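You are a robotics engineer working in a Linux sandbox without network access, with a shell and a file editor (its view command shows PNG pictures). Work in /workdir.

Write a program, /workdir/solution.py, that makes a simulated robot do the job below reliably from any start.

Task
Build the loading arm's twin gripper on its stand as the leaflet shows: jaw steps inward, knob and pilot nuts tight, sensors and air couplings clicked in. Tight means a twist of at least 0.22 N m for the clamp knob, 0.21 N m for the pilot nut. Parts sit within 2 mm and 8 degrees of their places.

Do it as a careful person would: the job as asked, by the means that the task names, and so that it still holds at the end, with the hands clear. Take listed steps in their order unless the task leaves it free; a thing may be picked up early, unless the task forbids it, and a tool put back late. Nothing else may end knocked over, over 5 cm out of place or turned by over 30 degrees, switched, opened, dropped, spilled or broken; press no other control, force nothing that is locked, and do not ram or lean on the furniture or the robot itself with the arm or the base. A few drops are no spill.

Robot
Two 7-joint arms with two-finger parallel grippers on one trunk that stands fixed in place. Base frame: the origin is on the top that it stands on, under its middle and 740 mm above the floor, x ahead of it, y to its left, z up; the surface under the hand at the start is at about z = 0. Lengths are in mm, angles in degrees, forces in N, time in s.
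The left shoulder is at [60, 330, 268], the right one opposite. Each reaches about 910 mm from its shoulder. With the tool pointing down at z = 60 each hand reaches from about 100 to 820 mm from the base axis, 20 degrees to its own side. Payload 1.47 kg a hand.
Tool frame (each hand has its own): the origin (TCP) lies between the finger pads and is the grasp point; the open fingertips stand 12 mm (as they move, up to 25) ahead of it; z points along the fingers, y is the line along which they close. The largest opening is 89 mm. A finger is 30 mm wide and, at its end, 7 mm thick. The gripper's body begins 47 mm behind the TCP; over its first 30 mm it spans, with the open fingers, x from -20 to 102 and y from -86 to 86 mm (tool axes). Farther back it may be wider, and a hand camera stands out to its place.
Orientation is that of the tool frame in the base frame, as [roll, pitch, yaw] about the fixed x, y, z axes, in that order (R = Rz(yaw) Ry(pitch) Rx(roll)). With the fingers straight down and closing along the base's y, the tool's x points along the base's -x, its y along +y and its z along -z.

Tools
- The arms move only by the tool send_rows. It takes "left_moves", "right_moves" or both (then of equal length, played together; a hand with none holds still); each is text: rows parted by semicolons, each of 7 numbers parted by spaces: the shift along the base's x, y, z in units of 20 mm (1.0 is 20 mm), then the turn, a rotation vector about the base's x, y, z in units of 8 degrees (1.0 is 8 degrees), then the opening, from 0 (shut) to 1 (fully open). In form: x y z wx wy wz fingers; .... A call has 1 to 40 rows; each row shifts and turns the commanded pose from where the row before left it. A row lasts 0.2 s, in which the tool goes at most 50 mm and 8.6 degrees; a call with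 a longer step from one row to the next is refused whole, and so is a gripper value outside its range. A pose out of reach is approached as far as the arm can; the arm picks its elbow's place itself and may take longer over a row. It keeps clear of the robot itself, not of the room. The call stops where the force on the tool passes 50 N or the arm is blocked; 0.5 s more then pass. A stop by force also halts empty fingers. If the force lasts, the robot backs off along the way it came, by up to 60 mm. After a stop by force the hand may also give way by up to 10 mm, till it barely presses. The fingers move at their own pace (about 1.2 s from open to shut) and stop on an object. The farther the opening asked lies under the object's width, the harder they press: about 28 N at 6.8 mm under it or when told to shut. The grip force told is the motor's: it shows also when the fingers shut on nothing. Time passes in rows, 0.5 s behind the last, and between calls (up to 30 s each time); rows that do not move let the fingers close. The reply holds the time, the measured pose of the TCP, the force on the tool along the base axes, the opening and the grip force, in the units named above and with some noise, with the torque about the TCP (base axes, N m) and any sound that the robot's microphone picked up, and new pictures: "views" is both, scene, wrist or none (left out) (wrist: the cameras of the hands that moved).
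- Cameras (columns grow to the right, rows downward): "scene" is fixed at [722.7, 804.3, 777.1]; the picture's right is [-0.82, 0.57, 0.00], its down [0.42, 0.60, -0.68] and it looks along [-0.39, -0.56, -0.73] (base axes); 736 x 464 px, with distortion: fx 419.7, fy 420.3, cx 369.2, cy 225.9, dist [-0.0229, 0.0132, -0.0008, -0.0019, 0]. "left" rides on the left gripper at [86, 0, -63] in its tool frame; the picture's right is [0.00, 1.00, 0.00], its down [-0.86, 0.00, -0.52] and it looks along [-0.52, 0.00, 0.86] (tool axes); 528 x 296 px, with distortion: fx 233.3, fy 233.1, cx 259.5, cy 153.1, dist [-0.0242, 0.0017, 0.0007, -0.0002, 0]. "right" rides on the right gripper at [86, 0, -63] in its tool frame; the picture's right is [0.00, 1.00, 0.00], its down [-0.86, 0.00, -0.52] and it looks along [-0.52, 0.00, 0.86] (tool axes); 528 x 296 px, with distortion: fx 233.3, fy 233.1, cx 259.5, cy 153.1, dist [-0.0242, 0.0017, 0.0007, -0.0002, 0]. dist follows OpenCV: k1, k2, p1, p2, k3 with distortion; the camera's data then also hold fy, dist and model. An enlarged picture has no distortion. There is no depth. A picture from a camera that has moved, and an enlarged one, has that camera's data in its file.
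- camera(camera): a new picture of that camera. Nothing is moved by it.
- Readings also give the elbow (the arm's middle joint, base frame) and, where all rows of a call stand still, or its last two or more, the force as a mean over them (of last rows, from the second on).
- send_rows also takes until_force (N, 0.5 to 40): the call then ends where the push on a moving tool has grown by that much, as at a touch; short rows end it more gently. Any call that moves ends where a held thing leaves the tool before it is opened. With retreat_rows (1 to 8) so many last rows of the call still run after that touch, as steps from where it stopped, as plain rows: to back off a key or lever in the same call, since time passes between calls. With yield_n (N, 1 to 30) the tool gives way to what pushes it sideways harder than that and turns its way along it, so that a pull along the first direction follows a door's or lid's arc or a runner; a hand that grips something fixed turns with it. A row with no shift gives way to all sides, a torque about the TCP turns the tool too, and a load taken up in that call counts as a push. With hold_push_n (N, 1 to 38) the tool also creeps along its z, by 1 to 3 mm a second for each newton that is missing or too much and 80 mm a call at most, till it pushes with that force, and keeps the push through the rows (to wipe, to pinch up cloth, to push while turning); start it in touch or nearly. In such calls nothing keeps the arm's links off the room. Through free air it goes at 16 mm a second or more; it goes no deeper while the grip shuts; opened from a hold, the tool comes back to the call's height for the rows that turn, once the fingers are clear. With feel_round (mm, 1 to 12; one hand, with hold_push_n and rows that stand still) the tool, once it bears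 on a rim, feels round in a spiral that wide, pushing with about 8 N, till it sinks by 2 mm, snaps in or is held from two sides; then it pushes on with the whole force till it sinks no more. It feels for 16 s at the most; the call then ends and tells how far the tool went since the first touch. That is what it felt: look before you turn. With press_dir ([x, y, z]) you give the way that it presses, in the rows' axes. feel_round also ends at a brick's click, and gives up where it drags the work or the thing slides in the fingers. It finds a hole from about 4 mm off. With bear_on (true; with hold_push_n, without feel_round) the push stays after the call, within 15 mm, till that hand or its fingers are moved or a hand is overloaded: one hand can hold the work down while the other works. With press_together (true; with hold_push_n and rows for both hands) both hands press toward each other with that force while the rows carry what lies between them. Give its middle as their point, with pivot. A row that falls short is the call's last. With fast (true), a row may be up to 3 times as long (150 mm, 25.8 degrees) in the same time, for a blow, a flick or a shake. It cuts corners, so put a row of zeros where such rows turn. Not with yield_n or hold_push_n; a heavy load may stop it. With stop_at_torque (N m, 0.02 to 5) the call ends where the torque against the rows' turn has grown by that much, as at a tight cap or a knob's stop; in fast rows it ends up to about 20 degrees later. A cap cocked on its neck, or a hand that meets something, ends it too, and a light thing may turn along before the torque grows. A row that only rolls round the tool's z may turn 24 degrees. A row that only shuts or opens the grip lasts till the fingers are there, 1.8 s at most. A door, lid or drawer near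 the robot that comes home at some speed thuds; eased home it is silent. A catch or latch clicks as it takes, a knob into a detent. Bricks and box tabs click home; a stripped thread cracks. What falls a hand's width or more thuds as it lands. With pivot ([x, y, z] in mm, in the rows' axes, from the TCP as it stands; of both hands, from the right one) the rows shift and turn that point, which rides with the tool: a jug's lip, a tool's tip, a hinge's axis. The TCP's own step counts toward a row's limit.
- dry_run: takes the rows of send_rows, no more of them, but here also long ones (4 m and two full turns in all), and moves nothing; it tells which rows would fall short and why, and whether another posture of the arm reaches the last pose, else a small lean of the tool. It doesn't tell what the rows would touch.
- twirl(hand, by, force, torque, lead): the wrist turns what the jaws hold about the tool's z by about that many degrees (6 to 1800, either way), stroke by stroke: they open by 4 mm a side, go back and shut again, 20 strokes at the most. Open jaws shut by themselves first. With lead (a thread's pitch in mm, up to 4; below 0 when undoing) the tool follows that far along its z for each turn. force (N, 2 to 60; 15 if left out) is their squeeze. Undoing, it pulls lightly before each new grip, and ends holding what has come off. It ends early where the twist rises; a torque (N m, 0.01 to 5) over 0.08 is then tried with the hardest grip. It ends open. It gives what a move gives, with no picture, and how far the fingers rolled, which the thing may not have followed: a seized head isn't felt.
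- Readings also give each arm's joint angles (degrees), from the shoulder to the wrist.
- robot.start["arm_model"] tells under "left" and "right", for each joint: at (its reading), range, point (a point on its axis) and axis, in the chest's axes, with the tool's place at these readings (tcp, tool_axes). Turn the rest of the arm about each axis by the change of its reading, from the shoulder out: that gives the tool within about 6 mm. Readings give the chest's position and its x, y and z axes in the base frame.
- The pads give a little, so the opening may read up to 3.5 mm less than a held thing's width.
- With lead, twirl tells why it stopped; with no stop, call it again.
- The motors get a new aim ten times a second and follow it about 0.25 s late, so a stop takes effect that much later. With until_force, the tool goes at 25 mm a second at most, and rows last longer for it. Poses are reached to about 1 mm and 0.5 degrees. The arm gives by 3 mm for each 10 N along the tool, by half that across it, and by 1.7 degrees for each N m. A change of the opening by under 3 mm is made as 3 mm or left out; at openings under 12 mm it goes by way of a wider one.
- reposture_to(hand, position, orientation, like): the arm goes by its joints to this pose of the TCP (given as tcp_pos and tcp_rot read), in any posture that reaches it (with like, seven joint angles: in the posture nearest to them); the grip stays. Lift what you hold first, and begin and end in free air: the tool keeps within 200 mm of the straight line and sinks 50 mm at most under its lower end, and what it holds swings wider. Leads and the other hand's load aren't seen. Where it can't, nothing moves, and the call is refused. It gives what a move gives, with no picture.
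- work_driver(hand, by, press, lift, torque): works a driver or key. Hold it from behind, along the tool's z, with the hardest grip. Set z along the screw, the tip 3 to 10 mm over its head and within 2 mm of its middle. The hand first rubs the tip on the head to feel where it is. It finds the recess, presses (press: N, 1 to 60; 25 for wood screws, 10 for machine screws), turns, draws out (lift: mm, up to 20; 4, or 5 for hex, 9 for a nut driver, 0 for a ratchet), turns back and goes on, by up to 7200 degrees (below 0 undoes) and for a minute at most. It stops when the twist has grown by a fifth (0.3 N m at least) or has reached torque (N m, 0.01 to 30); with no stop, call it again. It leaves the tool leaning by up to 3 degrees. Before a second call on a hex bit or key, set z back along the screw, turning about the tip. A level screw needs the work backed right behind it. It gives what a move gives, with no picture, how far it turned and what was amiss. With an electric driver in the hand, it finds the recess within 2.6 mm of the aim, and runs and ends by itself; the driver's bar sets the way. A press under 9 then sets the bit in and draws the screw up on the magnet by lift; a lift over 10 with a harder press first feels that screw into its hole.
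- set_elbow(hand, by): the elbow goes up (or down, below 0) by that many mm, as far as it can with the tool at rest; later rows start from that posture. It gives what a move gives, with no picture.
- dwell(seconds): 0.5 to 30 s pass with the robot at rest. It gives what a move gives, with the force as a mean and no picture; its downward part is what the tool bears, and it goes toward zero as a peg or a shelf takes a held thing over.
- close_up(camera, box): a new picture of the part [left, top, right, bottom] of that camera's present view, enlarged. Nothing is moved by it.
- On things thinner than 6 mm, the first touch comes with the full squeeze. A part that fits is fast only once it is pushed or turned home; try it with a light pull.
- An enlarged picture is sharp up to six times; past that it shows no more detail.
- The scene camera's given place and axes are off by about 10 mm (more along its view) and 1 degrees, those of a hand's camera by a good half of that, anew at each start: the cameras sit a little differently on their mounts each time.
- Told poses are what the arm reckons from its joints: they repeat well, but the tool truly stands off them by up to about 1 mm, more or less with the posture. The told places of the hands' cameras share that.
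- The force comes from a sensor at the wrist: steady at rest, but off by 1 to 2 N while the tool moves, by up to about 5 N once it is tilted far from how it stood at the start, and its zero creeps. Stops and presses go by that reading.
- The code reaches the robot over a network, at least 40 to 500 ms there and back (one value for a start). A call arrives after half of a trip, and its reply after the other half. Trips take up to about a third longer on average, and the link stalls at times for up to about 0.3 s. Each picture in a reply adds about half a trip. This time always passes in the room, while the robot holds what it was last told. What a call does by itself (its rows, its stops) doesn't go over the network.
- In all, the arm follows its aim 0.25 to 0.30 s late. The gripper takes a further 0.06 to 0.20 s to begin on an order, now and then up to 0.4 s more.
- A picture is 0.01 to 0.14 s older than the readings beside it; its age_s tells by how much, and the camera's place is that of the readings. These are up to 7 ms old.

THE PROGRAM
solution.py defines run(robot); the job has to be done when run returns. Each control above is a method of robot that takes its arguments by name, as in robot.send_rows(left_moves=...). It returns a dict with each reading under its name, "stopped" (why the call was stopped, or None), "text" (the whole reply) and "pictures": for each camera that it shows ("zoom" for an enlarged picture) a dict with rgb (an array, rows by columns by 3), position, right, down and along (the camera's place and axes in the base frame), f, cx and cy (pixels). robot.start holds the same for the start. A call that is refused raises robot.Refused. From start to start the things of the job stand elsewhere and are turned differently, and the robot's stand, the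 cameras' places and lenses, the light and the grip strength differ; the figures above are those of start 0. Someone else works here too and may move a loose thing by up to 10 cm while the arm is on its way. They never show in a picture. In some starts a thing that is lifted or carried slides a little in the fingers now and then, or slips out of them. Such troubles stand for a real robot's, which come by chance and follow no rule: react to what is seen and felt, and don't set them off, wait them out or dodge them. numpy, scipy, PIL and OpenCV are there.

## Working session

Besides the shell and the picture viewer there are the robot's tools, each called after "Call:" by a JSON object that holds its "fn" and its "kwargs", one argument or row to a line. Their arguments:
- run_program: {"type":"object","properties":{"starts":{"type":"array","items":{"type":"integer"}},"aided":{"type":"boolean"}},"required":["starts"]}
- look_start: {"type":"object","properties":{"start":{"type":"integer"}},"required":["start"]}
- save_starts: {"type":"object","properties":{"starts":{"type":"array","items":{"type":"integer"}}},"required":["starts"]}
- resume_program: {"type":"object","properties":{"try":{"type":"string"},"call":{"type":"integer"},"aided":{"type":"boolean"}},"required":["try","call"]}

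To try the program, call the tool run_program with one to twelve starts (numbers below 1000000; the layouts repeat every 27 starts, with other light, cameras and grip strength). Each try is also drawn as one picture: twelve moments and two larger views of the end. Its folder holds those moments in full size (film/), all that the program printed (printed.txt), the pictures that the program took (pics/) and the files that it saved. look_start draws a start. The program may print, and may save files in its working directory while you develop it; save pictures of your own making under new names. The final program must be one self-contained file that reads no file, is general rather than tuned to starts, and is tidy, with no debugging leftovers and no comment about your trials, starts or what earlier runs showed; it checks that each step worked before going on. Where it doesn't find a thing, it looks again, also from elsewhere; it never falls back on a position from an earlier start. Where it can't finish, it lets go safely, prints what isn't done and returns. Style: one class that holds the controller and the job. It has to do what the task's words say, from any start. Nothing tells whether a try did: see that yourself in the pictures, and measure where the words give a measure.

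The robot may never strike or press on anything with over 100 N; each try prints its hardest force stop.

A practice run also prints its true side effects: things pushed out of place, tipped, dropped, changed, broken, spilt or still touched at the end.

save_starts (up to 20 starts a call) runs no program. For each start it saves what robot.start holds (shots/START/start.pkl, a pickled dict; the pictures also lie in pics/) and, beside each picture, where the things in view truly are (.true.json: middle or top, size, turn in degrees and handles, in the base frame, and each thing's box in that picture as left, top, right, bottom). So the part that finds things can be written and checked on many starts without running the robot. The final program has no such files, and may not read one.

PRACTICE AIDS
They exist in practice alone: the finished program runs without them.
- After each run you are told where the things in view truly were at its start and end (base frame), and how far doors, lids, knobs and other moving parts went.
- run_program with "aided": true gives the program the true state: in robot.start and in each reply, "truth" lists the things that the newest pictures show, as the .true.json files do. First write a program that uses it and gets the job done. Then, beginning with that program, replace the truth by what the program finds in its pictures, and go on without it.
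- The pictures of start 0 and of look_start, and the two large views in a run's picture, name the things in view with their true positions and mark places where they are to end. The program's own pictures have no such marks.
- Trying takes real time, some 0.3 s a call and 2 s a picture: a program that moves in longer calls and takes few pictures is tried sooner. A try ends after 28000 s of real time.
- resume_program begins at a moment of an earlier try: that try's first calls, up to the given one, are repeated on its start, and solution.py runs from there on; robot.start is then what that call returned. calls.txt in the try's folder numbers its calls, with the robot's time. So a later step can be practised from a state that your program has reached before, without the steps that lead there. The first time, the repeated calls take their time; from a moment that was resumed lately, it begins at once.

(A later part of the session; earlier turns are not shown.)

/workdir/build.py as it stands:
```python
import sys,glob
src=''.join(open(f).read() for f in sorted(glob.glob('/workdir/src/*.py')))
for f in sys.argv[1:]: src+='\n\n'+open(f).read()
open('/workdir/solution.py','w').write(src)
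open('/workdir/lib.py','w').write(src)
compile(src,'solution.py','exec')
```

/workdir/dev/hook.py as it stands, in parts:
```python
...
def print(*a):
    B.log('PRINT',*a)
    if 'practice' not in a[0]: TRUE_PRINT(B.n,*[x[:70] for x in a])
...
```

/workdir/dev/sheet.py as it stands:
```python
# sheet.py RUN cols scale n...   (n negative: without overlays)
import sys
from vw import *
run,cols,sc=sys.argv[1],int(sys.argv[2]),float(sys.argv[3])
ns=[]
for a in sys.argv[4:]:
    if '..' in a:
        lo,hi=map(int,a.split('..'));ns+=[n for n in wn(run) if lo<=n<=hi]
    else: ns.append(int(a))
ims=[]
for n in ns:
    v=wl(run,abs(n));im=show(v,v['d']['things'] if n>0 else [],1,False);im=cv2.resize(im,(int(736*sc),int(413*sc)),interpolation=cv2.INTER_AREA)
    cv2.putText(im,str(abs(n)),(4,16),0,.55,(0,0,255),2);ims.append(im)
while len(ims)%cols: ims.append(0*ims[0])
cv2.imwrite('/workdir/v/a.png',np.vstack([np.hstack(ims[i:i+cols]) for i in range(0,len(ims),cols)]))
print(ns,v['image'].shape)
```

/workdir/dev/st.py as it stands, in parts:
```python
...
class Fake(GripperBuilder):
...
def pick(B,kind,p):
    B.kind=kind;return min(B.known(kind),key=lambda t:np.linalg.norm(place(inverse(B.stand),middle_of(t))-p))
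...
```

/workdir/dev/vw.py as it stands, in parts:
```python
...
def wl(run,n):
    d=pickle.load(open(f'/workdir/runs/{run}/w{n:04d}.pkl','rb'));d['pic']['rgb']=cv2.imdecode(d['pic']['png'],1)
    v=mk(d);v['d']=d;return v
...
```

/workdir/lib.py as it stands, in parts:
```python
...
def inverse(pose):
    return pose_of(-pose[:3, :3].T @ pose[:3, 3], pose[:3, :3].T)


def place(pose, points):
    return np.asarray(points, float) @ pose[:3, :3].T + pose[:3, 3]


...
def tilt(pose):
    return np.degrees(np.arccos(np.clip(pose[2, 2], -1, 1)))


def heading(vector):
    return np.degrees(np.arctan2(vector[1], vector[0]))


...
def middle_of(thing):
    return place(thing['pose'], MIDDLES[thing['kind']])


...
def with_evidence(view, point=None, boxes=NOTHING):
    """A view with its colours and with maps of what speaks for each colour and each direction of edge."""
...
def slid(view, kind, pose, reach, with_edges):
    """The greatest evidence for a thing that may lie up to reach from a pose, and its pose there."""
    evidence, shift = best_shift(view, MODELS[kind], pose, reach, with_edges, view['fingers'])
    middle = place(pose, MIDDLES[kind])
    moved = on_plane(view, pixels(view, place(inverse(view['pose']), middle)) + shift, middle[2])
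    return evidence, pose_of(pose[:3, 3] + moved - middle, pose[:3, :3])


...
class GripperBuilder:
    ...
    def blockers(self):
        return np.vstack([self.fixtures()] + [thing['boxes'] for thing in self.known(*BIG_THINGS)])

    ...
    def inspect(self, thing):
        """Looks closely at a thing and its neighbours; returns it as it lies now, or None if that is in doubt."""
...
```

```bash
cd /workdir; cat src/e_detect.py
```

```text
# ---------------------------------------------------------------- finding things

EDGE_TURNS = 8
BORDER = 150
PERCENT = 100               # the maps of evidence are kept as small whole numbers
MAIN_COLOUR = {'knob': 'black', 'body': 'grey', 'piston': 'yellow', 'jaw': 'black', 'cover': 'red', 'nut': 'grey',
               'coupling': 'yellow', 'sensor': 'yellow'}


def ramp(value, low, high):
    return np.clip((value - low) / (high - low), 0, 1)


def blurred(image, sigma):
    return cv2.GaussianBlur(image, (0, 0), sigma)


def colours_in(image, likely):
    """How much each pixel differs from the bench, and how well it suits each of the colours."""
    red, green, blue = np.log(image + 6).transpose(2, 0, 1)
    tone = np.dstack([(red + green + blue) / 3, blurred(red - green, 0.8), blurred(green - blue, 0.8)])
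    plain = (np.abs(tone[..., 1] - 0.05) < 0.15) & (np.abs(tone[..., 2] - 0.1) < 0.2)
    sample = tone[plain & likely] if (plain & likely).sum() > 300 else tone.reshape(-1, 3)
    bench = np.median(sample[sample[:, 0] > np.percentile(sample[:, 0], 75) - 0.4], axis=0)
    small, local = tone[::3, ::3] - bench, np.zeros(3, np.float32)
    for limits, sigma in (((0.5, 0.04, 0.045), 9), ((0.2, 0.025, 0.03), 5), ((0.12, 0.02, 0.025), 4)):
        bare = np.float32(np.exp(-(((small - local) / limits) ** 4).sum(2, keepdims=True)))
        local = np.float32((blurred(small * bare, sigma) + 0.01 * local) / (blurred(bare, sigma)[..., None] + 0.01))
    light, warm, sand = (tone - bench - cv2.resize(local, tone.shape[1::-1])).transpose(2, 0, 1)
    odd = np.maximum.reduce([ramp(-light, 0.18, 0.42), ramp(light, 0.08, 0.2), ramp(-warm - sand, 0.025, 0.065),
                             ramp(np.hypot(warm, sand), 0.08, 0.16)])
    hues = {'yellow': ramp(sand, 0.2, 0.5) * ramp(sand - warm, 0.1, 0.3),
            'red': ramp(warm, 0.2, 0.5) * ramp(warm - sand, 0.1, 0.3),
            'blue': ramp(-warm - sand, 0.35, 0.6) * ramp(-sand, 0.12, 0.3),
            'green': ramp(-warm, 0.1, 0.22) * ramp(sand - warm, 0.05, 0.2),
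            'wood': ramp(np.minimum(warm, sand), 0.08, 0.18) * ramp(np.abs(sand - warm), 0.3, 0.2)}
    dull = odd * (1 - np.maximum.reduce(list(hues.values())))
    hues.update(black=dull * ramp(-light, 0.25, 0.75), grey=dull * ramp(light, -1.25, -0.7),
                white=dull * ramp(light, -0.45, -0.05))
    return odd, hues


def edge_maps(image, grain):
    """How clear an edge each pixel shows, for each direction of the edge's normal."""
    dx, dy = (cv2.Sobel(image, -1, *order, ksize=1) for order in ((1, 0), (0, 1)))
    xx, yy, xy = (dx * dx).sum(2), (dy * dy).sum(2), (dx * dy).sum(2)
    contrast = (xx + yy) / (0.1 * image.mean(2) + 2 * grain) ** 2
    angle = np.arange(EDGE_TURNS)[:, None, None] * 2 * np.pi / EDGE_TURNS
    agreement = (np.cos(angle) * (xx - yy) + np.sin(angle) * 2 * xy) / (xx + yy + 1e-6)
    return contrast / (contrast + 1) * np.maximum(agreement, 0) ** 2


def with_colours(view, point=None, boxes=NOTHING):
    """A copy of a view at about a pixel per mm at a point, or at the bench, with maps of its colours."""
    if point is None:
        point = on_plane(view, np.array(view['image'].shape[1::-1]) / 2, 0)
    shrink = min(1.0, 1.3 * np.linalg.norm(point - view['pose'][:3, 3]) / view['f'])
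    image = cv2.resize(view['image'], None, fx=shrink, fy=shrink, interpolation=cv2.INTER_AREA)
    view = dict(view, image=image, f=view['f'] * shrink, centre=(view['centre'] + 0.5) * shrink - 0.5, full=view)
    grid = np.dstack(np.meshgrid(*(np.arange(4, size, 8) for size in image.shape[1::-1])))
    points = on_plane(view, grid.reshape(-1, 2), 0)
    likely = ~hidden_by(np.vstack([boxes, view['fingers']]), points, view['pose'][:3, 3])
    likely = cv2.resize(np.uint8(likely.reshape(grid.shape[:2])), image.shape[1::-1]) > 0
    view['odd'], view['hues'] = colours_in(image, likely)
    return view


def with_evidence(view, point=None, boxes=NOTHING):
    """A view with its colours and with maps of what speaks for each colour and each direction of edge."""
    view = with_colours(view, point, boxes)
    maps = [1.3 * view['hues'][colour] + 0.7 * view['odd'] - 1 for colour in COLOURS]
    maps[COLOURS.index('grey')] += 0.6 * (1 - view['odd'])      # bright metal may mirror the bench
    maps = np.int8(np.round(PERCENT * np.array([*maps, *(edge_maps(view['image'], view['grain']) - 0.3)], np.float32)))
    return dict(view, maps=np.pad(maps, ((0, 0), (BORDER, BORDER), (BORDER, BORDER))))


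def painted(view, solids, pose, stride=1):
    """The pixels that a model covers in a view, and the numbers of their colours."""
    to_camera = inverse(view['pose']) @ pose
    level = inverse(to_camera)[2, 3]
    solids = sorted((s for s in solids if s['colour']), key=lambda s: -abs(level - (s['low'][2] + s['high'][2]) / 2))
    clouds = [np.clip(pixels(view, place(to_camera @ s['pose'], s['corners'])), -900, 1500) / stride for s in solids]
    origin = np.floor(np.vstack(clouds).min(0))
    labels = np.zeros(np.int32(np.vstack(clouds).max(0) - origin + 2)[::-1] * 2, np.uint8)
    for solid, cloud in zip(solids, clouds):
        cv2.fillConvexPoly(labels, cv2.convexHull(np.int32((cloud - origin) * 16)),
                           COLOURS.index(solid['colour']) + 1, shift=3)
    y, x = np.nonzero(labels[::2, ::2])
    return np.int32(np.c_[x, y] + origin) * stride, labels[2 * y, 2 * x].astype(int) - 1


def in_picture(view, spots, margin=0):
    return ((spots >= margin) & (spots < np.array(view['image'].shape[1::-1]) - margin)).all(-1)


def cover_of(view, solids, pose):
    """Which pixels of a view a model covers or touches."""
    mask = np.zeros(view['image'].shape[:2], np.uint8)
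    spots = painted(view, solids, pose)[0]
    mask[tuple(spots[in_picture(view, spots)].T[::-1])] = 1
    return cv2.dilate(mask, np.ones((5, 5))) > 0


def edge_layers(view, to_camera, points, directions):
    """The numbers of the maps that hold the evidence for a model's edge points."""
    dx, dy = (pixels(view, place(to_camera, points + 0.1 * directions)) - pixels(view, place(to_camera, points))).T
    return len(COLOURS) + np.int32(np.round((np.arctan2(dy, dx) / np.pi + 0.5) * EDGE_TURNS)) % EDGE_TURNS


def best_shift(view, solids, pose, reach, with_edges, blockers=NOTHING):
    """The evidence for a model, in mm squared, and the shift in pixels at which it is greatest."""
    scale = view['f'] / np.linalg.norm(pose[:3, 3] - view['pose'][:3, 3])
    stride = 2 if len(solids) < 14 and solids[0]['high'][0] < 20 else 3
    spots, layers = painted(view, solids, pose, stride)
    weights = np.full(len(spots), (stride / scale) ** 2)
    if with_edges:
        to_camera = inverse(view['pose']) @ pose
        points, directions = seen_edges(view, solids, pose, view['pose'], blockers)
        spots = np.vstack([spots, np.int32(np.round(pixels(view, place(to_camera, points))))])
        layers = np.r_[layers, edge_layers(view, to_camera, points, directions)]
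        weights = np.r_[weights, np.full(len(points), 12.0)]
    keep = in_picture(view, spots, -20)
    steps = np.arange(0, min(reach * scale, BORDER - 22) + 1, 1 if with_edges else 2).astype(int)
    shifts = np.dstack(np.meshgrid(*[np.r_[-steps[:0:-1], steps]] * 2)).reshape(-1, 2)
    _, height, width = view['maps'].shape
    starts = (layers[keep] * height + spots[keep, 1] + BORDER) * width + spots[keep, 0] + BORDER
    evidence = np.concatenate([np.float32(weights[keep]) @ view['maps'].take(starts[:, None] + batch)
                               for batch in np.array_split(shifts @ [1, width], len(shifts) // 500 + 1)])
    return evidence.max() / PERCENT, shifts[evidence.argmax()]


def slid(view, kind, pose, reach, with_edges):
    """The greatest evidence for a thing that may lie up to reach from a pose, and its pose there."""
    evidence, shift = best_shift(view, MODELS[kind], pose, reach, with_edges, view['fingers'])
    middle = place(pose, MIDDLES[kind])
    moved = on_plane(view, pixels(view, place(inverse(view['pose']), middle)) + shift, middle[2])
    return evidence, pose_of(pose[:3, 3] + moved - middle, pose[:3, :3])


def shown_share(view, kind, pose, boxes):
    """How much of a thing's outline lies in the picture with nothing in front of it."""
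    points = place(pose, MIDDLES[kind] + 0.85 * (CORNERS[kind][::3] - MIDDLES[kind]))
    local = place(inverse(view['pose']), points)
    shown = in_picture(view, pixels(view, local), 2) & (local[:, 2] > 20)
    return np.mean(shown & ~hidden_by(np.vstack([view['fingers'], boxes]), points, view['pose'][:3, 3]))


def colour_match(view, kind, pose):
    spots, layers = painted(view, MODELS[kind], pose)
    keep = in_picture(view, spots)
    total = view['maps'][layers[keep], spots[keep, 1] + BORDER, spots[keep, 0] + BORDER].sum(dtype=float)
    return total / max(keep.sum(), 1) / PERCENT


def examined(views, kind, pose, boxes, free=(3, 3, 0, 0, 0, 10)):
    """A loose part fitted to views from a pose near its own, with how well it suits."""
    pose, edges = fit_pose([view['full'] for view in views], MODELS[kind], pose, free,
                           [2.5, 2, 1.5, 1.2, 1, 0.7], boxes)
    evidence = np.mean([best_shift(view, MODELS[kind], pose, 1, True, view['fingers'])[0] for view in views])
    return dict(thing_at(kind, pose), edges=edges, shown=shown_share(views[0], kind, pose, boxes),
                colour=np.mean([colour_match(view, kind, pose) for view in views]),
                evidence=evidence * edges ** 0.5 * (1 if lies_as_usual(kind, pose) else 0.85),
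                range=np.linalg.norm(pose[:3, 3] - views[0]['pose'][:3, 3]))


def convincing(thing, expected=False):
    """Whether a fit shows a real part; where one is expected, it may be as pale as the bench."""
    colour = thing['colour'] + 0.4 * expected
    return thing['edges'] > 0.33 and colour > 0.3 and thing['edges'] + colour / 2 > 0.7


def part_at(view, pixel, kinds, boxes, level=0.0):
    """The loose part that explains the picture round a pixel best, or None."""
    spot = np.r_[on_plane(view, pixel, level + 12)[:2], level]
    rough = []
    for kind in kinds:
        reach = 30 if kind == 'body' else 16
        tries = [(*slid(view, kind, rested(kind, rotation, spot), reach, False), kind) for rotation in attitudes(kind)]
        tries.sort(key=lambda entry: -entry[0])
        rough += tries[:8] + [entry for entry in tries[8:] if lies_as_usual(kind, entry[1])][:8]
    most = max(entry[0] for entry in rough)
    closer = [(*slid(view, kind, pose, 5, True), kind) for evidence, pose, kind in rough if evidence > 0.3 * most]
    closer.sort(key=lambda entry: -entry[0] * (1 if lies_as_usual(entry[2], entry[1]) else 0.85))
    found = [examined([view], kind, pose, boxes) for _, pose, kind in closer[:5]]
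    found = [thing for thing in found if convincing(thing) and not overlaps(thing, boxes)]
    return max(found, key=lambda thing: thing['evidence'], default=None)


def overlaps(thing, boxes):
    return (distances(boxes, place(thing['pose'], filling(thing['kind']))) < 0).any(0).mean() > 0.15


def accounted_for(view, marks, boxes, on_bench):
    """Which of the marked pixels show the fingers, bounding shapes or something off the bench."""
    y, x = np.nonzero(marks[::3, ::3] > 0.2)
    points = on_plane(view, 3 * np.c_[x, y], 1)
    covered = np.zeros(marks[::3, ::3].shape, bool)
    covered[y, x] = hidden_by(grown(np.vstack([boxes, view['fingers']]), 2.5), points, view['pose'][:3, 3])
    covered[y, x] |= ~on_bench(points)
    return np.kron(covered, np.ones((3, 3), bool))[:marks.shape[0], :marks.shape[1]]


def kinds_at(view, pixel, scale):
    """The kinds of part that the colours round a pixel leave possible."""
    x, y = np.int32(pixel)
    reach = int(14 * scale)
    area = {colour: hue[max(y - reach, 0):y + reach, max(x - reach, 0):x + reach].sum() / scale ** 2
            for colour, hue in view['hues'].items()}
    needs = {'cover': area['red'] > 120, 'piston': area['yellow'] > 120, 'sensor': area['yellow'] > 50,
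             'coupling': area['yellow'] > 15 and area['white'] + area['blue'] > 10,
             'jaw': area['black'] > 70, 'knob': area['black'] > 250,
             'nut': area['grey'] > 150, 'body': area['grey'] > 300}
    return [kind for kind, possible in needs.items() if possible]


def parts_in(view, sought, boxes, known, on_bench):
    """The loose parts of the kinds sought that lie on the bench in a view, besides those that are known."""
    eye, hues = view['pose'][:3, 3], view['hues']
    left = np.float32(view['odd'] * (1 - np.maximum.reduce([hues['blue'], hues['green'], hues['wood']])))
    scale = view['f'] / np.linalg.norm(on_plane(view, np.array(left.shape[::-1]) / 2, 10) - eye)
    found = []
    for thing in known:
        left[cover_of(view, MODELS[thing['kind']], thing['pose'])] = 0
    left[accounted_for(view, left, boxes, on_bench)] = 0
    surround = blurred(np.float32(view['odd']), 30 * scale)
    for _ in range(24):
        bulk = blurred(left, 4 * scale) * (surround < 0.85)
        y, x = np.unravel_index(bulk.argmax(), bulk.shape)
        if bulk[y, x] < 0.42:
            break
        others = np.vstack([boxes] + [thing['boxes'] for thing in known + found])
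        kinds = [kind for kind in kinds_at(view, (x, y), scale) if kind in sought]
        thing = part_at(view, (x, y), kinds, others) if kinds else None
        if thing:
            found.append(thing)
            left[cover_of(view, MODELS[thing['kind']], thing['pose'])] = 0
        cv2.circle(left, (int(x), int(y)), int((6 if thing else 14) * scale), 0, -1)
    return found


def without(view, kind, boxes, on_bench):
    """A copy of a view in which known shapes of a like colour speak neither for nor against a kind of part."""
    colour = MAIN_COLOUR[kind]
    alike = [colour, 'black', {'black': 'grey', 'grey': 'white'}.get(colour, colour)]
    known = accounted_for(view, view['hues'][colour], boxes[np.isin(boxes[:, 16], list(map(COLOURS.index, alike)))],
                          on_bench)
    maps = view['maps'].copy()
    maps[COLOURS.index(colour), np.pad(known, BORDER)] = 0
    return dict(view, maps=maps, strange=np.float32(view['hues'][colour] * ~known), hues=None, odd=None)


def shows(view, points, boxes):
    local = place(inverse(view['pose']), points)
    shown = in_picture(view, pixels(view, local), 6) & (local[:, 2] > 20)
    shown[shown] = ~hidden_by(np.vstack([boxes, view['fingers']]), points[shown], view['pose'][:3, 3])
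    return shown


def strange_points(views, boxes):
    """Points just over the bench or a thing on it where views agree on an unexplained patch, the likeliest first."""
    bulks, points = [blurred(view['strange'], 4) for view in views], [np.zeros((0, 3))]
    for view, bulk in zip(views, bulks):
        y, x = np.nonzero((bulk == cv2.dilate(bulk, np.ones((15, 15)))) & (bulk > 0.2))
        rays = on_plane(view, np.c_[x, y][np.argsort(-bulk[y, x])[:40]], np.arange(8, 115, 5)[:, None, None])
        rays = rays.reshape(-1, 3)
        room = np.minimum(distances(boxes, rays).min(0), rays[:, 2])
        points.append(rays[(room > 0) & (room < 16) & shows(view, rays, boxes)])
    points = np.vstack(points)
    total, count = np.zeros(len(points)), np.full(len(points), 0.5)
    for view, bulk in zip(views, bulks):
        shown = shows(view, points, boxes)
        total[shown] += bulk[tuple(np.int32(pixels(view, place(inverse(view['pose']), points[shown]))).T[::-1])]
        count += shown
    score = total / count
    while score.max(initial=0) > 0.15:
        best = points[score.argmax()]
        score[np.linalg.norm(points - best, axis=1) < 25] = 0
        yield best


def centred(views, kind, poses, count, reach, with_edges):
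    """The best of some poses, each shifted to where several views agree that it suits."""
    found = []
    for pose in poses:
        middle, slopes, misses, total = place(pose, MIDDLES[kind]), [0.1 * np.eye(3)], [np.zeros(3)], 0
        for view in views:
            evidence, shift = best_shift(view, MODELS[kind], pose, reach, with_edges, view['fingers'])
            local = place(inverse(view['pose']), middle)
            slopes.append(np.c_[np.eye(2), -local[:2] / local[2]] @ view['pose'][:3, :3].T)
            misses.append(shift * local[2] / view['f'])
            total += evidence
        found.append((total, frame(*np.linalg.lstsq(np.vstack(slopes), np.concatenate(misses), rcond=None)[0]) @ pose))
    return [pose for _, pose in sorted(found, key=lambda entry: -entry[0])[:count]]


def part_round(views, kind, point, boxes):
    """The part that lies round a point, flat on the bench or in any other way, from several views; or None."""
    by_eye = {tuple(view['pose'][:3, 3] // 20): view for view in views if shows(view, point[None], boxes)[0]}
    views = sorted(by_eye.values(), key=lambda view: np.linalg.norm(view['pose'][:3, 3] - point))[:3]
    best = functools.partial(centred, views, kind)

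    def about(point, rotations):
        return [pose_of(point - rotation @ MIDDLES[kind], rotation) for rotation in rotations]

    if not views:
        return None
    pale = MAIN_COLOUR[kind] == 'grey'
    point = place(best(about(point, attitudes(kind)[::5]), 1, 14, pale)[0], MIDDLES[kind])
    found = [examined(views, kind, rested(kind, pose[:3, :3], place(pose, MIDDLES[kind]) * [1, 1, 0]), boxes)
             for way in RESTING[kind]
             for pose in best(best(about(point, attitudes(kind, way)), 8, 7, pale), 2, 3, True)]
    for pose in best(best(about(point, all_attitudes(kind)), 60, 7, kind == 'nut'), 6, 3, True):
        for _ in range(2):
            thing = examined(views, kind, pose, boxes, (3, 3, 3, 10, 10, 10))
            pose = thing['pose']
        if place(pose, CORNERS[kind])[:, 2].min() > -3:
            found.append(dict(thing, evidence=0.85 * thing['evidence']))
    found = [thing for thing in found if convincing(thing, expected=thing['edges'] > 0.44)]
    return max((thing for thing in found if not overlaps(thing, boxes)), key=lambda fit: fit['evidence'], default=None)


def rough_poses(views, kind, colour, boxes=NOTHING, least=0.3):
    """The places where a big thing's footprint covers much of its colour in plan, the best first."""
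    cell, solids = 5.0, [solid for solid in MODELS[kind] if solid['colour'] == colour]
    x, y = np.meshgrid(np.arange(-100, 1000, cell), np.arange(-800, 800, cell), indexing='ij')
    plan = np.stack([x, y, np.full(x.shape, solids[0]['high'][2])], -1)
    total, count = np.zeros(x.shape, np.float32), np.zeros(x.shape, np.float32)
    for view in (with_colours(view, boxes=boxes) for view in views):
        local = place(inverse(view['pose']), plan)
        spots = np.float32(pixels(view, local))
        hue = cv2.remap(np.float32(view['hues'][colour]), spots[..., 0], spots[..., 1], cv2.INTER_LINEAR)
        shown = in_picture(view, spots) & (local[..., 2] > 20)
        marked = shown & (hue > 0.2)
        shown[marked] = ~hidden_by(np.vstack([boxes, view['fingers']]), plan[marked], view['pose'][:3, 3])
        total, count = total + hue * shown, count + shown
    steps, yaws = np.arange(-38, 39) * cell, np.arange(-180, 0, 3.0)
    patch = np.stack([*np.meshgrid(steps, steps, indexing='ij'), np.full((77, 77), 3.0)], -1).reshape(-1, 3)
    scores = []
    for yaw in yaws:
        away = distances(bounds(solids, frame(yaw=yaw)), patch).min(0).reshape(77, 77)
        mask = np.float32((away <= 0) - 0.6 * ((away > 4) & (away < 24))) / (away <= 0).sum()
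        scores.append(cv2.filter2D(total / np.maximum(count, 1), -1, np.float32(mask), borderType=cv2.BORDER_CONSTANT))
    scores, poses = np.array(scores), []
    while len(poses) < 3 and scores.max() > least:
        k, i, j = np.unravel_index(scores.argmax(), scores.shape)
        poses.append(frame(x[i, j], y[i, j], yaw=yaws[k]))
        scores[:, np.hypot(x - x[i, j], y - y[i, j]) < 120] = 0
    return poses


def views_of(views, kind, pose, boxes, least=0.45):
    """Up to three views that show most of a big thing, with their evidence."""
    shares = [shown_share(view, kind, pose, boxes) for view in views]
    return [with_evidence(views[i], pose[:3, 3], boxes) for i in np.argsort(shares)[::-1][:3] if shares[i] > least]


def best_fit(views, kind, poses, boxes):
    """A big thing fitted to views from the best of some close poses, either way round; or None."""
    def fitted(pose):
        free = [4, 4, 4, 8, 8, 3] if kind == 'bar' else [4, 4, 0, 0, 0, 3]
        pose, edges = fit_pose([view['full'] for view in views], MODELS[kind], pose, free,
                               [4, 3, 3, 2, 2, 1.5, 1, 1], boxes)
        evidence = sum(best_shift(view, MODELS[kind], pose, 0, True, view['fingers'])[0] for view in views)
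        return dict(thing_at(kind, pose), sure=True, edges=edges, evidence=evidence)

    for count in (3, 2, 1, 1):
        found = sorted(map(fitted, poses), key=lambda thing: -thing['evidence'] * thing['edges'])
        if found[0]['edges'] > 0.7:
            break
        poses = [thing['pose'] @ frame(yaw=flip) for thing in found[:count] for flip in (0, 180)]
    return found[0] if found[0]['edges'] > (0.5 if kind == 'bar' else 0.3) and found[0]['evidence'] > 0 else None


def big_thing(views, kind, poses, reach, boxes=NOTHING):
    """A big thing that lies within reach of one of some rough poses; or None."""
    views = views_of(views, kind, poses[0], boxes)
    if not views:
        return None
    tries = sorted((slid(views[0], kind, pose, reach, True) for pose in poses), key=lambda entry: -entry[0])
    return best_fit(views, kind, [pose for _, pose in tries[:3]], boxes)


def fallen_bar(views, footprint, boxes):
    """The bar where it has fallen on other things, at any height and slant; or None."""
    views = views_of(views, 'bar', raised(footprint, 20), boxes, 0.3)
    if not views:
        return None
    poses = [footprint @ frame(z=20, yaw=flip + turned) @ frame(roll=roll, pitch=pitch) for flip, turned, roll, pitch
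             in itertools.product((0, 180), (-5, 0, 5), (0, -18, 18, -36, 36), (0, -6, 6))]
    poses = centred(views, 'bar', centred(views, 'bar', poses, 30, 36, False), 6, 8, True)
    return best_fit(views, 'bar', poses, boxes)


def lies_about(kind, pose):
    """The poses to try for a big thing whose footprint is roughly known."""
    lies = [(12, 0), (0, 0), (9.5, 18), (9.5, -18)] if kind == 'bar' else [(0, 0)]
    return [pose @ frame(yaw=flip + turned) @ frame(z=height, roll=roll)
            for flip in (0, 180) for turned in (0, -2.5, 2.5) for height, roll in lies]


def leaflet_in(view, stand):
    """The leaflet's pose: where, behind the stand, its outline and its frames lie on most edges of a view."""
    points, directions = edge_points(LEAFLET, np.array([0, -500, 600.0]), 20)
    shifts = np.arange(-130, 131, 3.0)[:, None] * [1, 0, 0]
    maps, best = np.array([blurred(np.float32(layer), 1.0) for layer in view['maps']]), (-np.inf, None)
    to_camera = inverse(view['pose']) @ stand
    for yaw, back in itertools.product(np.arange(-21, 21.1, 1.5), range(150, 301, 3)):
        pose = frame(y=back, yaw=yaw)
        layers = edge_layers(view, to_camera @ pose, points, directions)
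        spots = pixels(view, place(to_camera, place(pose, points) + shifts[:, None]))
        x, y = np.clip(np.int32(spots + BORDER + 0.5), 0, np.array(maps.shape[:0:-1]) - 1).transpose(2, 0, 1)
        evidence = np.maximum(maps[layers, y, x], 0).mean(1)
        if evidence.max() > best[0]:
            best = evidence.max(), stand @ frame(*shifts[evidence.argmax()]) @ pose
    return best[1]


def in_sight(tool, points, farthest, boxes):
    """Which points a hand's camera sees well from a pose: over the fingers, near enough and from above."""
    camera = tool @ CAMERA_MOUNT
    local = place(inverse(camera), points)
    (across, down), ranges = (local[:, :2] / np.maximum(local[:, 2:], 1)).T, np.linalg.norm(local, axis=1)
    seen = (np.abs(across) < 1.02) & (down > -0.56) & (down < 0.1) & (ranges < min(farthest, camera[2, 3] / 0.6))
    seen[seen] = ~hidden_by(boxes, points[seen], camera[:3, 3])
    return seen


def rough_mount(view):
    """The place of a hand's camera on the tool, from where the open fingers show in its picture."""
    view, best = with_evidence(view, view['tool'][:3, 3]), (-np.inf, None)
    for depth in range(-21, 22, 3):
        mount = CAMERA_MOUNT @ frame(z=depth)
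        evidence, shift = best_shift(dict(view, pose=view['tool'] @ mount), finger_solids(view['opening']),
                                     view['tool'], 24, True)
        if evidence > best[0]:
            best = evidence, mount @ frame(*(-shift * inverse(mount)[2, 3] / view['f']))
    return best[1]


def calibrated(mount, finger_views, stand_views, stand):
    """A camera's mount and the stand's pose fitted together, and the share of edges found."""
    def camera(view, change):
        return view['tool'] @ mount @ nudged(frame(), change[:6])

    sights = [(view, finger_solids(view['opening']), NOTHING, lambda c, view=view: (view['tool'], camera(view, c)))
              for view in finger_views]
    sights += [(view, MODELS['stand'], view['fingers'], lambda c, view=view: (nudged(stand, c[6:]), camera(view, c)))
               for view in stand_views]
    change, shares = fit_edges(sights, [4, 4, 4, 0.6, 0.6, 0.6, 5, 5, 0.4, 0, 0, 2], [3, 2.5, 2, 1.5, 1.5, 1, 1, 0.7])
    return mount @ nudged(frame(), change[:6]), nudged(stand, change[6:]), np.median(shares)
```

```bash
cd /workdir; cat dev/t36.py; cat dev/vw.py; ./py dev/sheet.py 020_start72 3 0.8 294 310 328 344 434 418
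```

```text
from st import *
import lib,sys
kinds=sys.argv[2].split(',');a,b=map(int,sys.argv[3].split('/'));ims=[]
for i,c in enumerate([c for p in sys.argv[1].split(',') for c in cases(p,'INSPECT') if c[2] in kinds or 'None' in c[5]][a::b]):
    t0=time.time();B,t,views,f=redo_inspect(*c[:5]);d,tr=true_of(views[0],f or t)
    print(i,c[0][9:],c[1],c[2],'WASNONE' if 'None' in c[5] else '','->','t%d e%.2f c%.2f moved %.0f'%(tilt(f['pose']),f['edges'],f.get('colour',0),np.linalg.norm(middle_of(f)-middle_of(t))) if f else 'NONE','T %.0f t%s'%(d,tr.get('tilt')) if d<160 else '','%.0fs'%(time.time()-t0),flush=True)
    if not f or 'None' in c[5]:
        im=crop(views[0],middle_of(t),[f or t],150,70);cv2.putText(im,str(i),(2,14),0,.5,(0,0,255),2);ims.append(im)
sheet(ims,9,os.environ.get('OUT','/workdir/v/a.png'))
import pickle,glob,cv2,numpy as np
from lib import *
np.set_printoptions(precision=2,suppress=True,linewidth=200)
def load(run,pat='*'):
    return [dict(pickle.load(open(f,'rb')),file=f) for f in sorted(glob.glob(f'/workdir/runs/{run}/v??_{pat}.pkl'))]
def mk(d,lens=None):
    v=view_of(d['pic'],d['tool']@(d.get('mount',CAMERA_MOUNT) if lens is None else CAMERA_MOUNT@lens),bounds(finger_solids(d['opening'])+knuckle_solids(d['opening']),d['tool']));v.update(tool=d['tool'],opening=d['opening']);v['rgb']=d['pic']['rgb'];return v
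def bgr(v,sc=1,g=.7):
    im=(255*(v['rgb'][:,:,::-1]/255.)**g).astype(np.uint8)
    return cv2.resize(im,None,fx=sc,fy=sc,interpolation=cv2.INTER_CUBIC) if sc!=1 else im.copy()
def draw(im,v,solids,pose,sc=1,col=(0,255,0),cam=None,block=None):
    cam=v['pose'] if cam is None else cam
    P,_=seen_edges(v,solids,pose,cam,np.zeros((0,16)) if block is None else block)
    for x,y in (pixels(v,place(inverse(cam)@pose,P))+.5)*sc-.5: cv2.circle(im,(int(x*16),int(y*16)),10,col,-1,cv2.LINE_AA,4)
    return im
import json
KIND={'carrier bar':'bar','gripper body':'body','wedge piston':'piston','jaw cover':'cover','stepped jaw':'jaw','clamp knob':'knob','pilot nut':'nut','jaw sensor':'sensor','air coupling':'coupling'}
def truth(n):
    return [(KIND[t['name']],t) for t in json.load(open(f'/workdir/shots/{n%27}/pics/000_scene.true.json'))['things']]
def wl(run,n):
    d=pickle.load(open(f'/workdir/runs/{run}/w{n:04d}.pkl','rb'));d['pic']['rgb']=cv2.imdecode(d['pic']['png'],1)
    v=mk(d);v['d']=d;return v
def wn(run): return sorted(int(f[-8:-4]) for f in glob.glob(f'/workdir/runs/{run}/w0*.pkl')+glob.glob(f'/workdir/runs/{run}/w1*.pkl'))
def state(run,n): return pickle.load(open(f'/workdir/runs/{run}/state{n}.pk','rb'))
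def show(v,things,sc=1,label=True):
    im=bgr(v,sc)
    for t in things:
        p=pixels(v,place(inverse(v['pose']),t['pose'][:3,3]))
        if -50<p[0]<v['image'].shape[1]+50 and -50<p[1]<v['image'].shape[0]+50 and place(inverse(v['pose']),t['pose'][:3,3])[2]>20:
            draw(im,v,MODELS[t['kind']],t['pose'],sc)
            if label: cv2.putText(im,'%s %.2f %.2f'%(t['kind'],t.get('edges',0),t.get('colour',0)),(int(p[0]*sc)-20,int(p[1]*sc)+20),0,.4,(255,0,255),1)
    return im
[294, 310, 328, 344, 434, 418] (296, 528, 3)
```

View /workdir/v/a.png

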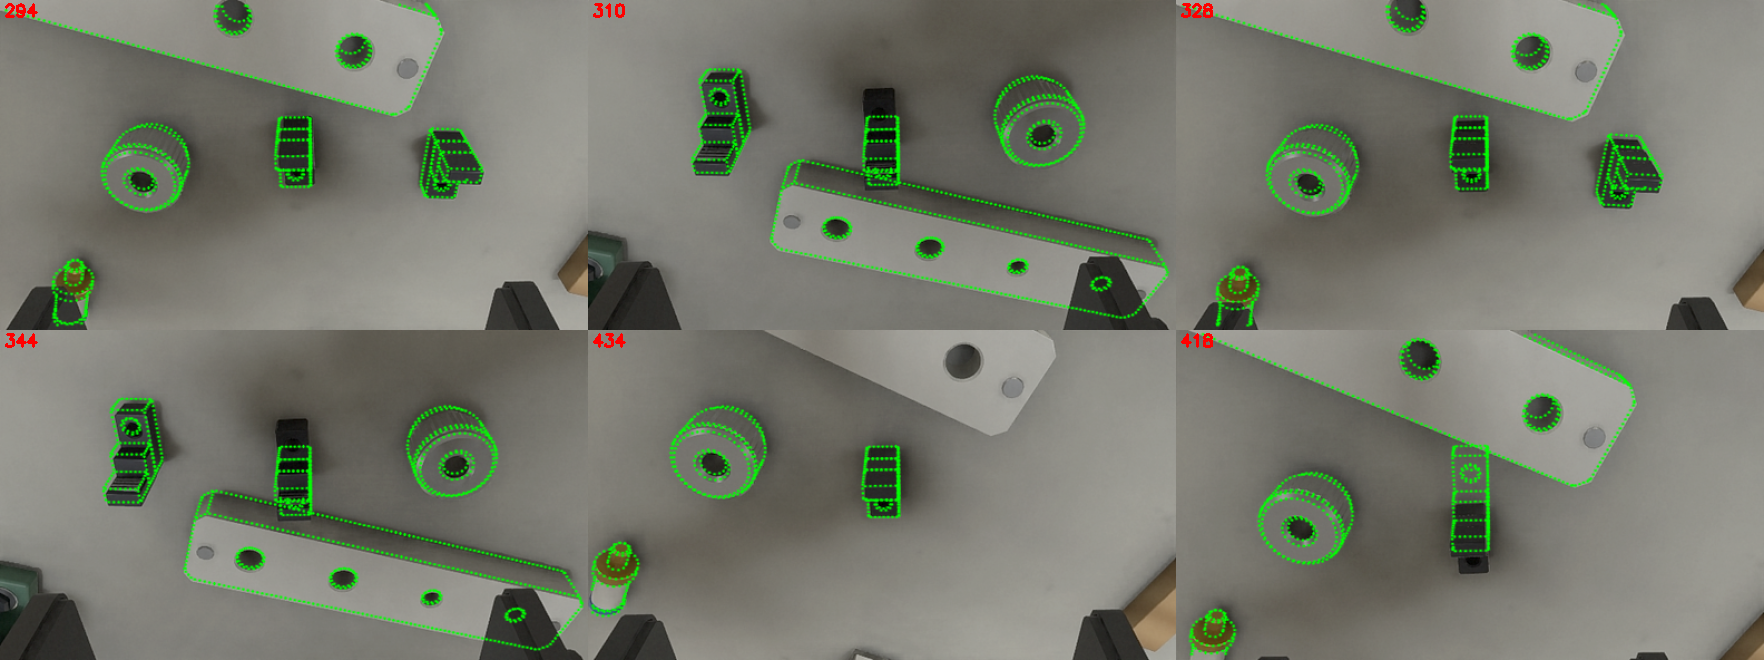

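```bash
cd /workdir; cat dev/st.py; sed -n 1,161p src/b_models.py | grep -n "def attitudes" -A22; grep -n "def period" -A12 src/b_models.py
```

```text
# offline replay of studies and inspections
from vw import *
import re,os,time
class Fake(GripperBuilder):
    def __init__(s,run,n):
        fs=sorted(int(f.split('state')[-1][:-3]) for f in glob.glob(f'/workdir/runs/{run}/state*.pk'))
        s.__dict__.update(state(run,max([f for f in fs if f<=n] or fs[:1])));s.run_=run
        s.things=[dict(t,boxes=bounds(MODELS[t['kind']],t['pose'])) for t in wl(run,n)['d']['things']]
        for t in s.things:
            for k,x in dict(sure=True,studied=False,edges=0,range=np.inf).items(): t.setdefault(k,x)
        s.lost=[]
    def to_fit(s):
        left=[k for k,_ in STEPS]
        for k,_ in s.built: left.remove(k)
        return [s.kind]+[k for i,k in enumerate(left) if i!=left.index(s.kind)]
def cases(prefix,what):
    for run in sorted(glob.glob('/workdir/runs/%s*'%prefix),key=lambda r:(r.split('/')[-1][:3],int(r.split('start')[1]))):
        name=run.split('/')[-1];W=wn(name)
        if not os.path.exists(run+'/log.txt'): continue
        for l in open(run+'/log.txt'):
            w=l.split()
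            if len(w)>3 and w[2]==what:
                n=int(w[0]);m=re.search(r'(\w+)\[([-\d ]+)\]',l)
                ns=[x for x in W if int(w[4])<x<=n] if what=='STUDY' else [n]
                if ns and m: yield name,n,m.group(1),np.array(m.group(2).split(),float),ns,l.strip()
def pick(B,kind,p):
    B.kind=kind;return min(B.known(kind),key=lambda t:np.linalg.norm(place(inverse(B.stand),middle_of(t))-p))
def true_of(v,t):
    tr=[(np.linalg.norm(np.array(x['centre'])-middle_of(t)),x) for x in v['d'].get('truth',()) if KIND.get(x['name'])==t['kind']]
    return min(tr,key=lambda e:e[0]) if tr else (999,{})
def crop(v,point,things,size=130,mm=46):
    im=bgr(v,2);
    for t in things: draw(im,v,MODELS[t['kind']],t['pose'],2)
    q=place(inverse(v['pose']),point);c=pixels(v,q)*2;r=v['f']*2*mm/q[2]/1.3
    M=np.array([[size/2/r,0,size/2-c[0]*size/2/r],[0,size/2/r,size/2-c[1]*size/2/r]])
    return cv2.warpAffine(cv2.GaussianBlur(im,(0,0),max(.01,r/size*.7)),M,(size,size))
def sheet(ims,cols,f='/workdir/v/a.png'):
    ims=list(ims)
    while len(ims)%cols: ims.append(0*ims[0])
    cv2.imwrite(f,np.vstack([np.hstack(ims[i:i+cols]) for i in range(0,len(ims),cols)]))
def redo_study(run,n,kind,p,ns):
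    B=Fake(run,ns[0]);t=pick(B,kind,p);views=[wl(run,x) for x in ns];B.views_round=lambda point:views
    before=list(B.things);B.study(t);new=[x for x in B.things if not any(x is b for b in before)]
    return B,t,views,new
def redo_inspect(run,n,kind,p,ns):
    B=Fake(run,n);t=pick(B,kind,p);v=wl(run,n);B.look=lambda *a,**k:v
    return B,t,[v],B.inspect(t)
117:def attitudes(kind, *ways):
118-    """The rotations of a loose part that lies in some of the ways in which it can, or in any."""
119-    return [frame(0, 0, 0, *way, yaw)[:3, :3]
120-            for way in ways or RESTING[kind] for yaw in range(0, period(kind, *way), 15)]
121-
122-
123-@functools.lru_cache(maxsize=None)
124-def all_attitudes(kind):
125-    """Rotations spread evenly over all that a part can have."""
126-    return [(frame(pitch=pitch, yaw=yaw) @ frame(yaw=spin))[:3, :3]
127-            for pitch in range(0, 181, 18)
128-            for yaw in np.linspace(0, 360, max(1, round(polar(20, pitch)[1])), endpoint=False)
129-            for spin in range(0, period(kind, 0, 0), 20)]
130-
131-
132-def thing_at(kind, pose):
133-    """A thing as it is known: sure once its place is beyond doubt, studied once it has been seen from all round."""
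134-    return dict(kind=kind, pose=pose, boxes=bounds(MODELS[kind], pose),
135-                sure=False, studied=False, edges=0, range=np.inf)
136-
137-
138-def middle_of(thing):
139-    return place(thing['pose'], MIDDLES[thing['kind']])
103:def period(kind, roll, pitch):
104-    """The turn on the bench after which a part that lies that way looks the same."""
105-    return 360 if kind in ('bar', 'jaw') or (roll + pitch) % 180 else 120 if kind == 'body' else 1
106-
107-
108-@functools.lru_cache(maxsize=None)
109-def filling(kind):
110-    """Points that fill a part's material evenly."""
111-    axes = (np.arange(low + 1, high, 4) for low, high in zip(CORNERS[kind].min(0), CORNERS[kind].max(0)))
112-    points = np.array(list(itertools.product(*axes)))
113-    return points[within(MODELS[kind], points)]
114-
115-
```

```bash
cd /workdir; cat > dev/t40.py <<'E'
from st import *
import lib
orig=lib.examined
def ex(views,kind,pose,boxes,*a):
    r=orig(views,kind,pose,boxes,*a)
    if kind=='jaw':
        p=place(inverse(B.stand),middle_of(r))
        if np.linalg.norm(p-P)<25: print('   ',p.round(),'y%d t%d'%(heading((inverse(B.stand)@r['pose'])[:,0]),tilt(r['pose'])),'e%.2f c%.2f ev%.0f'%(r['edges'],r['colour'],r['evidence']))
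    return r
lib.examined=ex
for n,P in ((294,(247,143,14)),(328,(247,141,14)),(367,(247,141,14)),(434,(241,151,14)),(399,(251,129,14))):
    P=np.array(P,float);B=Fake('020_start72',n);t=pick(B,'jaw',P);v=wl('020_start72',n);B.look=lambda *a,**k:v
    print(n);r=B.inspect(t)
    print('  old:');w=with_evidence(v,middle_of(t),B.blockers());ex([w],'jaw',slid(w,'jaw',t['pose'],5,True)[1],B.blockers())
E
./py build.py; ./py dev/t40.py
```

```text
294
    [249. 133.  14.] y134 t0 e0.21 c0.86 ev237
    [252. 131.  14.] y-163 t0 e0.28 c0.87 ev239
    [252. 140.   6.] y-136 t90 e0.24 c0.86 ev212
    [243. 136.   6.] y-44 t90 e0.27 c0.90 ev198
    [251. 129.  14.] y106 t0 e0.49 c0.80 ev420
    [245. 141.  14.] y-63 t0 e0.49 c0.98 ev411
    [250. 129.  14.] y132 t0 e0.22 c0.83 ev239
    [250. 134.  14.] y113 t0 e0.37 c0.86 ev380
    [257. 139.   6.] y-73 t90 e0.17 c0.72 ev138
    [250. 132.  14.] y104 t0 e0.26 c0.86 ev262
    [248. 133.  14.] y136 t0 e0.25 c0.85 ev247
    [250. 134.  14.] y114 t0 e0.42 c0.85 ev397
    [251. 138.  14.] y-134 t0 e0.23 c0.90 ev231
    [252. 137.  14.] y-152 t0 e0.25 c0.88 ev233
    [248. 133.  14.] y135 t0 e0.25 c0.85 ev251
    [248. 133.  14.] y93 t0 e0.30 c0.87 ev268
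    [242. 136.   6.] y4 t90 e0.28 c0.80 ev239
    [247. 132.  14.] y152 t0 e0.22 c0.80 ev184
    [252. 137.  14.] y-136 t0 e0.23 c0.90 ev246
    [252. 137.  14.] y-152 t0 e0.25 c0.88 ev225
    [252. 140.   6.] y-137 t90 e0.21 c0.86 ev198
    [247. 141.  14.] y-119 t0 e0.30 c0.88 ev192
    [248. 133.  14.] y135 t0 e0.24 c0.85 ev254
    [252. 138.  14.] y-140 t0 e0.27 c0.88 ev260
    [248. 134.  14.] y94 t0 e0.30 c0.85 ev290
    [244. 136.   6.] y-16 t90 e0.21 c0.90 ev179
    [243. 136.   6.] y-46 t90 e0.25 c0.89 ev208
    [249. 133.  14.] y135 t0 e0.23 c0.85 ev247
    [241. 138.  14.] y-45 t0 e0.27 c0.88 ev301
    [250. 135.  14.] y114 t0 e0.42 c0.83 ev398
    [252. 137.  14.] y-152 t0 e0.25 c0.89 ev225
  old:
    [247. 142.  14.] y-71 t0 e0.70 c0.99 ev702
328
    [250. 129.  14.] y106 t0 e0.44 c0.80 ev423
    [249. 134.  14.] y131 t0 e0.22 c0.87 ev223
    [249. 135.  14.] y111 t0 e0.38 c0.86 ev389
    [249. 134.  14.] y97 t0 e0.33 c0.86 ev343
    [242. 135.   6.] y6 t90 e0.31 c0.81 ev258
    [249. 135.  14.] y106 t0 e0.25 c0.83 ev298
    [249. 135.  14.] y113 t0 e0.40 c0.85 ev401
    [248. 134.  14.] y135 t0 e0.21 c0.86 ev225
    [249. 134.  14.] y97 t0 e0.33 c0.85 ev327
    [247. 133.  14.] y151 t0 e0.16 c0.79 ev147
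    [249. 135.  14.] y104 t0 e0.28 c0.83 ev289
    [242. 140.  14.] y-50 t0 e0.25 c0.93 ev273
    [248. 134.  14.] y135 t0 e0.21 c0.86 ev227
    [250. 133.  14.] y112 t0 e0.36 c0.88 ev367
    [249. 132.  14.] y96 t0 e0.31 c0.88 ev310
    [250. 129.  14.] y106 t0 e0.38 c0.80 ev342
    [247. 138.  14.] y-70 t0 e0.57 c0.99 ev495
    [249. 135.  14.] y111 t0 e0.41 c0.85 ev392
    [248. 138.  14.] y-73 t0 e0.51 c0.98 ev401
    [249. 132.  14.] y97 t0 e0.32 c0.88 ev319
    [242. 140.  14.] y-49 t0 e0.24 c0.93 ev282
    [245. 142.  14.] y-65 t0 e0.48 c0.99 ev494
    [248. 143.  14.] y-79 t0 e0.62 c0.96 ev560
    [244. 136.   6.] y-17 t90 e0.21 c0.79 ev166
    [243. 137.   6.] y-46 t90 e0.22 c0.83 ev164
  old:
    [246. 142.  14.] y-71 t0 e0.72 c0.99 ev741
367
    [242. 132.  14.] y26 t0 e0.28 c0.88 ev274
    [252. 137.  14.] y-136 t0 e0.25 c0.91 ev237
    [243. 137.   6.] y-45 t90 e0.25 c0.93 ev209
    [251. 129.  14.] y128 t0 e0.24 c0.83 ev202
    [251. 129.  14.] y116 t0 e0.29 c0.81 ev309
    [252. 136.  14.] y-135 t0 e0.22 c0.92 ev228
    [255. 138.  14.] y-161 t0 e0.40 c0.83 ev367
    [255. 134.  14.] y-150 t0 e0.23 c0.84 ev222
    [244. 126.  14.] y6 t0 e0.26 c0.82 ev263
    [242. 132.  14.] y28 t0 e0.26 c0.89 ev258
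    [252. 131.  14.] y-162 t0 e0.24 c0.89 ev224
    [243. 138.   6.] y-46 t90 e0.25 c0.92 ev212
    [242. 129.  14.] y45 t0 e0.20 c0.81 ev181
    [252. 136.  14.] y-134 t0 e0.22 c0.92 ev221
    [254. 139.  14.] y-150 t0 e0.31 c0.85 ev242
    [247. 129.  14.] y28 t0 e0.19 c0.90 ev192
    [247. 131.  14.] y164 t0 e0.21 c0.81 ev186
    [252. 137.  14.] y-135 t0 e0.22 c0.91 ev234
    [257. 134.  14.] y-159 t0 e0.41 c0.79 ev367
    [242. 132.  14.] y29 t0 e0.23 c0.88 ev236
    [242. 134.  14.] y12 t0 e0.34 c0.87 ev375
    [255. 138.  14.] y-161 t0 e0.34 c0.83 ev335
    [257. 134.  14.] y-159 t0 e0.34 c0.79 ev332
    [242. 132.  14.] y28 t0 e0.25 c0.89 ev252
    [252. 131.  14.] y-162 t0 e0.24 c0.89 ev222
    [243. 138.   6.] y-46 t90 e0.22 c0.92 ev200
    [248. 131.  14.] y163 t0 e0.20 c0.82 ev189
    [247. 130.  14.] y175 t0 e0.19 c0.81 ev169
  old:
    [246. 142.  14.] y-70 t0 e0.72 c1.00 ev721
434
    [247. 139.  14.] y109 t0 e0.38 c0.71 ev306
    [244. 137.  14.] y93 t0 e0.22 c0.81 ev179
    [238. 141.  14.] y32 t0 e0.30 c0.70 ev215
    [237. 143.  14.] y-27 t0 e0.22 c0.80 ev163
    [245. 148.  14.] y-87 t0 e0.24 c0.88 ev162
    [247. 138.  14.] y110 t0 e0.31 c0.70 ev269
    [244. 147.  14.] y-71 t0 e0.58 c0.88 ev454
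    [244. 137.  14.] y93 t0 e0.27 c0.81 ev210
    [247. 139.  14.] y116 t0 e0.42 c0.64 ev258
    [244. 148.  14.] y-90 t0 e0.21 c0.90 ev169
    [247. 139.  14.] y110 t0 e0.30 c0.71 ev268
    [244. 147.  14.] y-71 t0 e0.58 c0.88 ev456
    [244. 136.  14.] y92 t0 e0.23 c0.81 ev199
    [237. 143.  14.] y-28 t0 e0.20 c0.80 ev156
    [240. 143.  14.] y0 t0 e0.17 c0.74 ev142
    [241. 151.  14.] y-63 t0 e0.72 c0.99 ev605
    [247. 139.  14.] y110 t0 e0.31 c0.70 ev263
    [238. 146.  14.] y-42 t0 e0.25 c0.91 ev212
    [244. 136.  14.] y90 t0 e0.22 c0.82 ev186
    [238. 145.  14.] y-33 t0 e0.28 c0.87 ev220
    [248. 135.  14.] y107 t0 e0.38 c0.68 ev273
    [245. 135.  14.] y95 t0 e0.22 c0.79 ev194
    [246. 134.  14.] y118 t0 e0.24 c0.69 ev140
    [240. 133.  14.] y61 t0 e0.21 c0.68 ev142
    [244. 132.  13.] y-91 t90 e0.22 c0.76 ev130
  old:
    [241. 151.  14.] y-63 t0 e0.67 c0.99 ev591
399
    [248. 135.  14.] y106 t0 e0.32 c0.85 ev325
    [242. 140.  14.] y-48 t0 e0.31 c0.96 ev330
    [250. 130.  14.] y113 t0 e0.42 c0.86 ev439
    [250. 130.  14.] y132 t0 e0.25 c0.86 ev247
    [247. 131.  14.] y92 t0 e0.26 c0.89 ev238
    [248. 136.  14.] y106 t0 e0.31 c0.83 ev319
    [248. 135.  14.] y115 t0 e0.29 c0.85 ev358
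    [250. 130.  14.] y132 t0 e0.27 c0.86 ev251
    [246. 131.  14.] y90 t0 e0.25 c0.89 ev228
    [241. 133.   6.] y1 t90 e0.22 c0.85 ev177
    [248. 136.  14.] y105 t0 e0.29 c0.83 ev312
    [249. 132.  14.] y133 t0 e0.23 c0.87 ev234
    [246. 131.  14.] y91 t0 e0.25 c0.89 ev230
    [240. 137.   6.] y-47 t90 e0.24 c0.86 ev192
    [241. 133.   6.] y1 t90 e0.19 c0.85 ev170
    [248. 136.  14.] y106 t0 e0.29 c0.83 ev325
    [248. 136.  14.] y115 t0 e0.37 c0.82 ev403
    [250. 130.  14.] y132 t0 e0.27 c0.86 ev255
    [249. 132.  13.] y-66 t90 e0.48 c0.89 ev375
    [246. 131.  14.] y91 t0 e0.25 c0.90 ev238
    [248. 136.  14.] y115 t0 e0.37 c0.82 ev400
    [241. 141.  14.] y-47 t0 e0.28 c0.95 ev318
    [247. 135.  14.] y132 t0 e0.22 c0.85 ev227
    [241. 143.  14.] y-102 t0 e0.26 c0.83 ev186
    [247. 135.  13.] y-46 t90 e0.26 c0.84 ev204
  old:
    [250. 130.  14.] y113 t0 e0.44 c0.86 ev421
```

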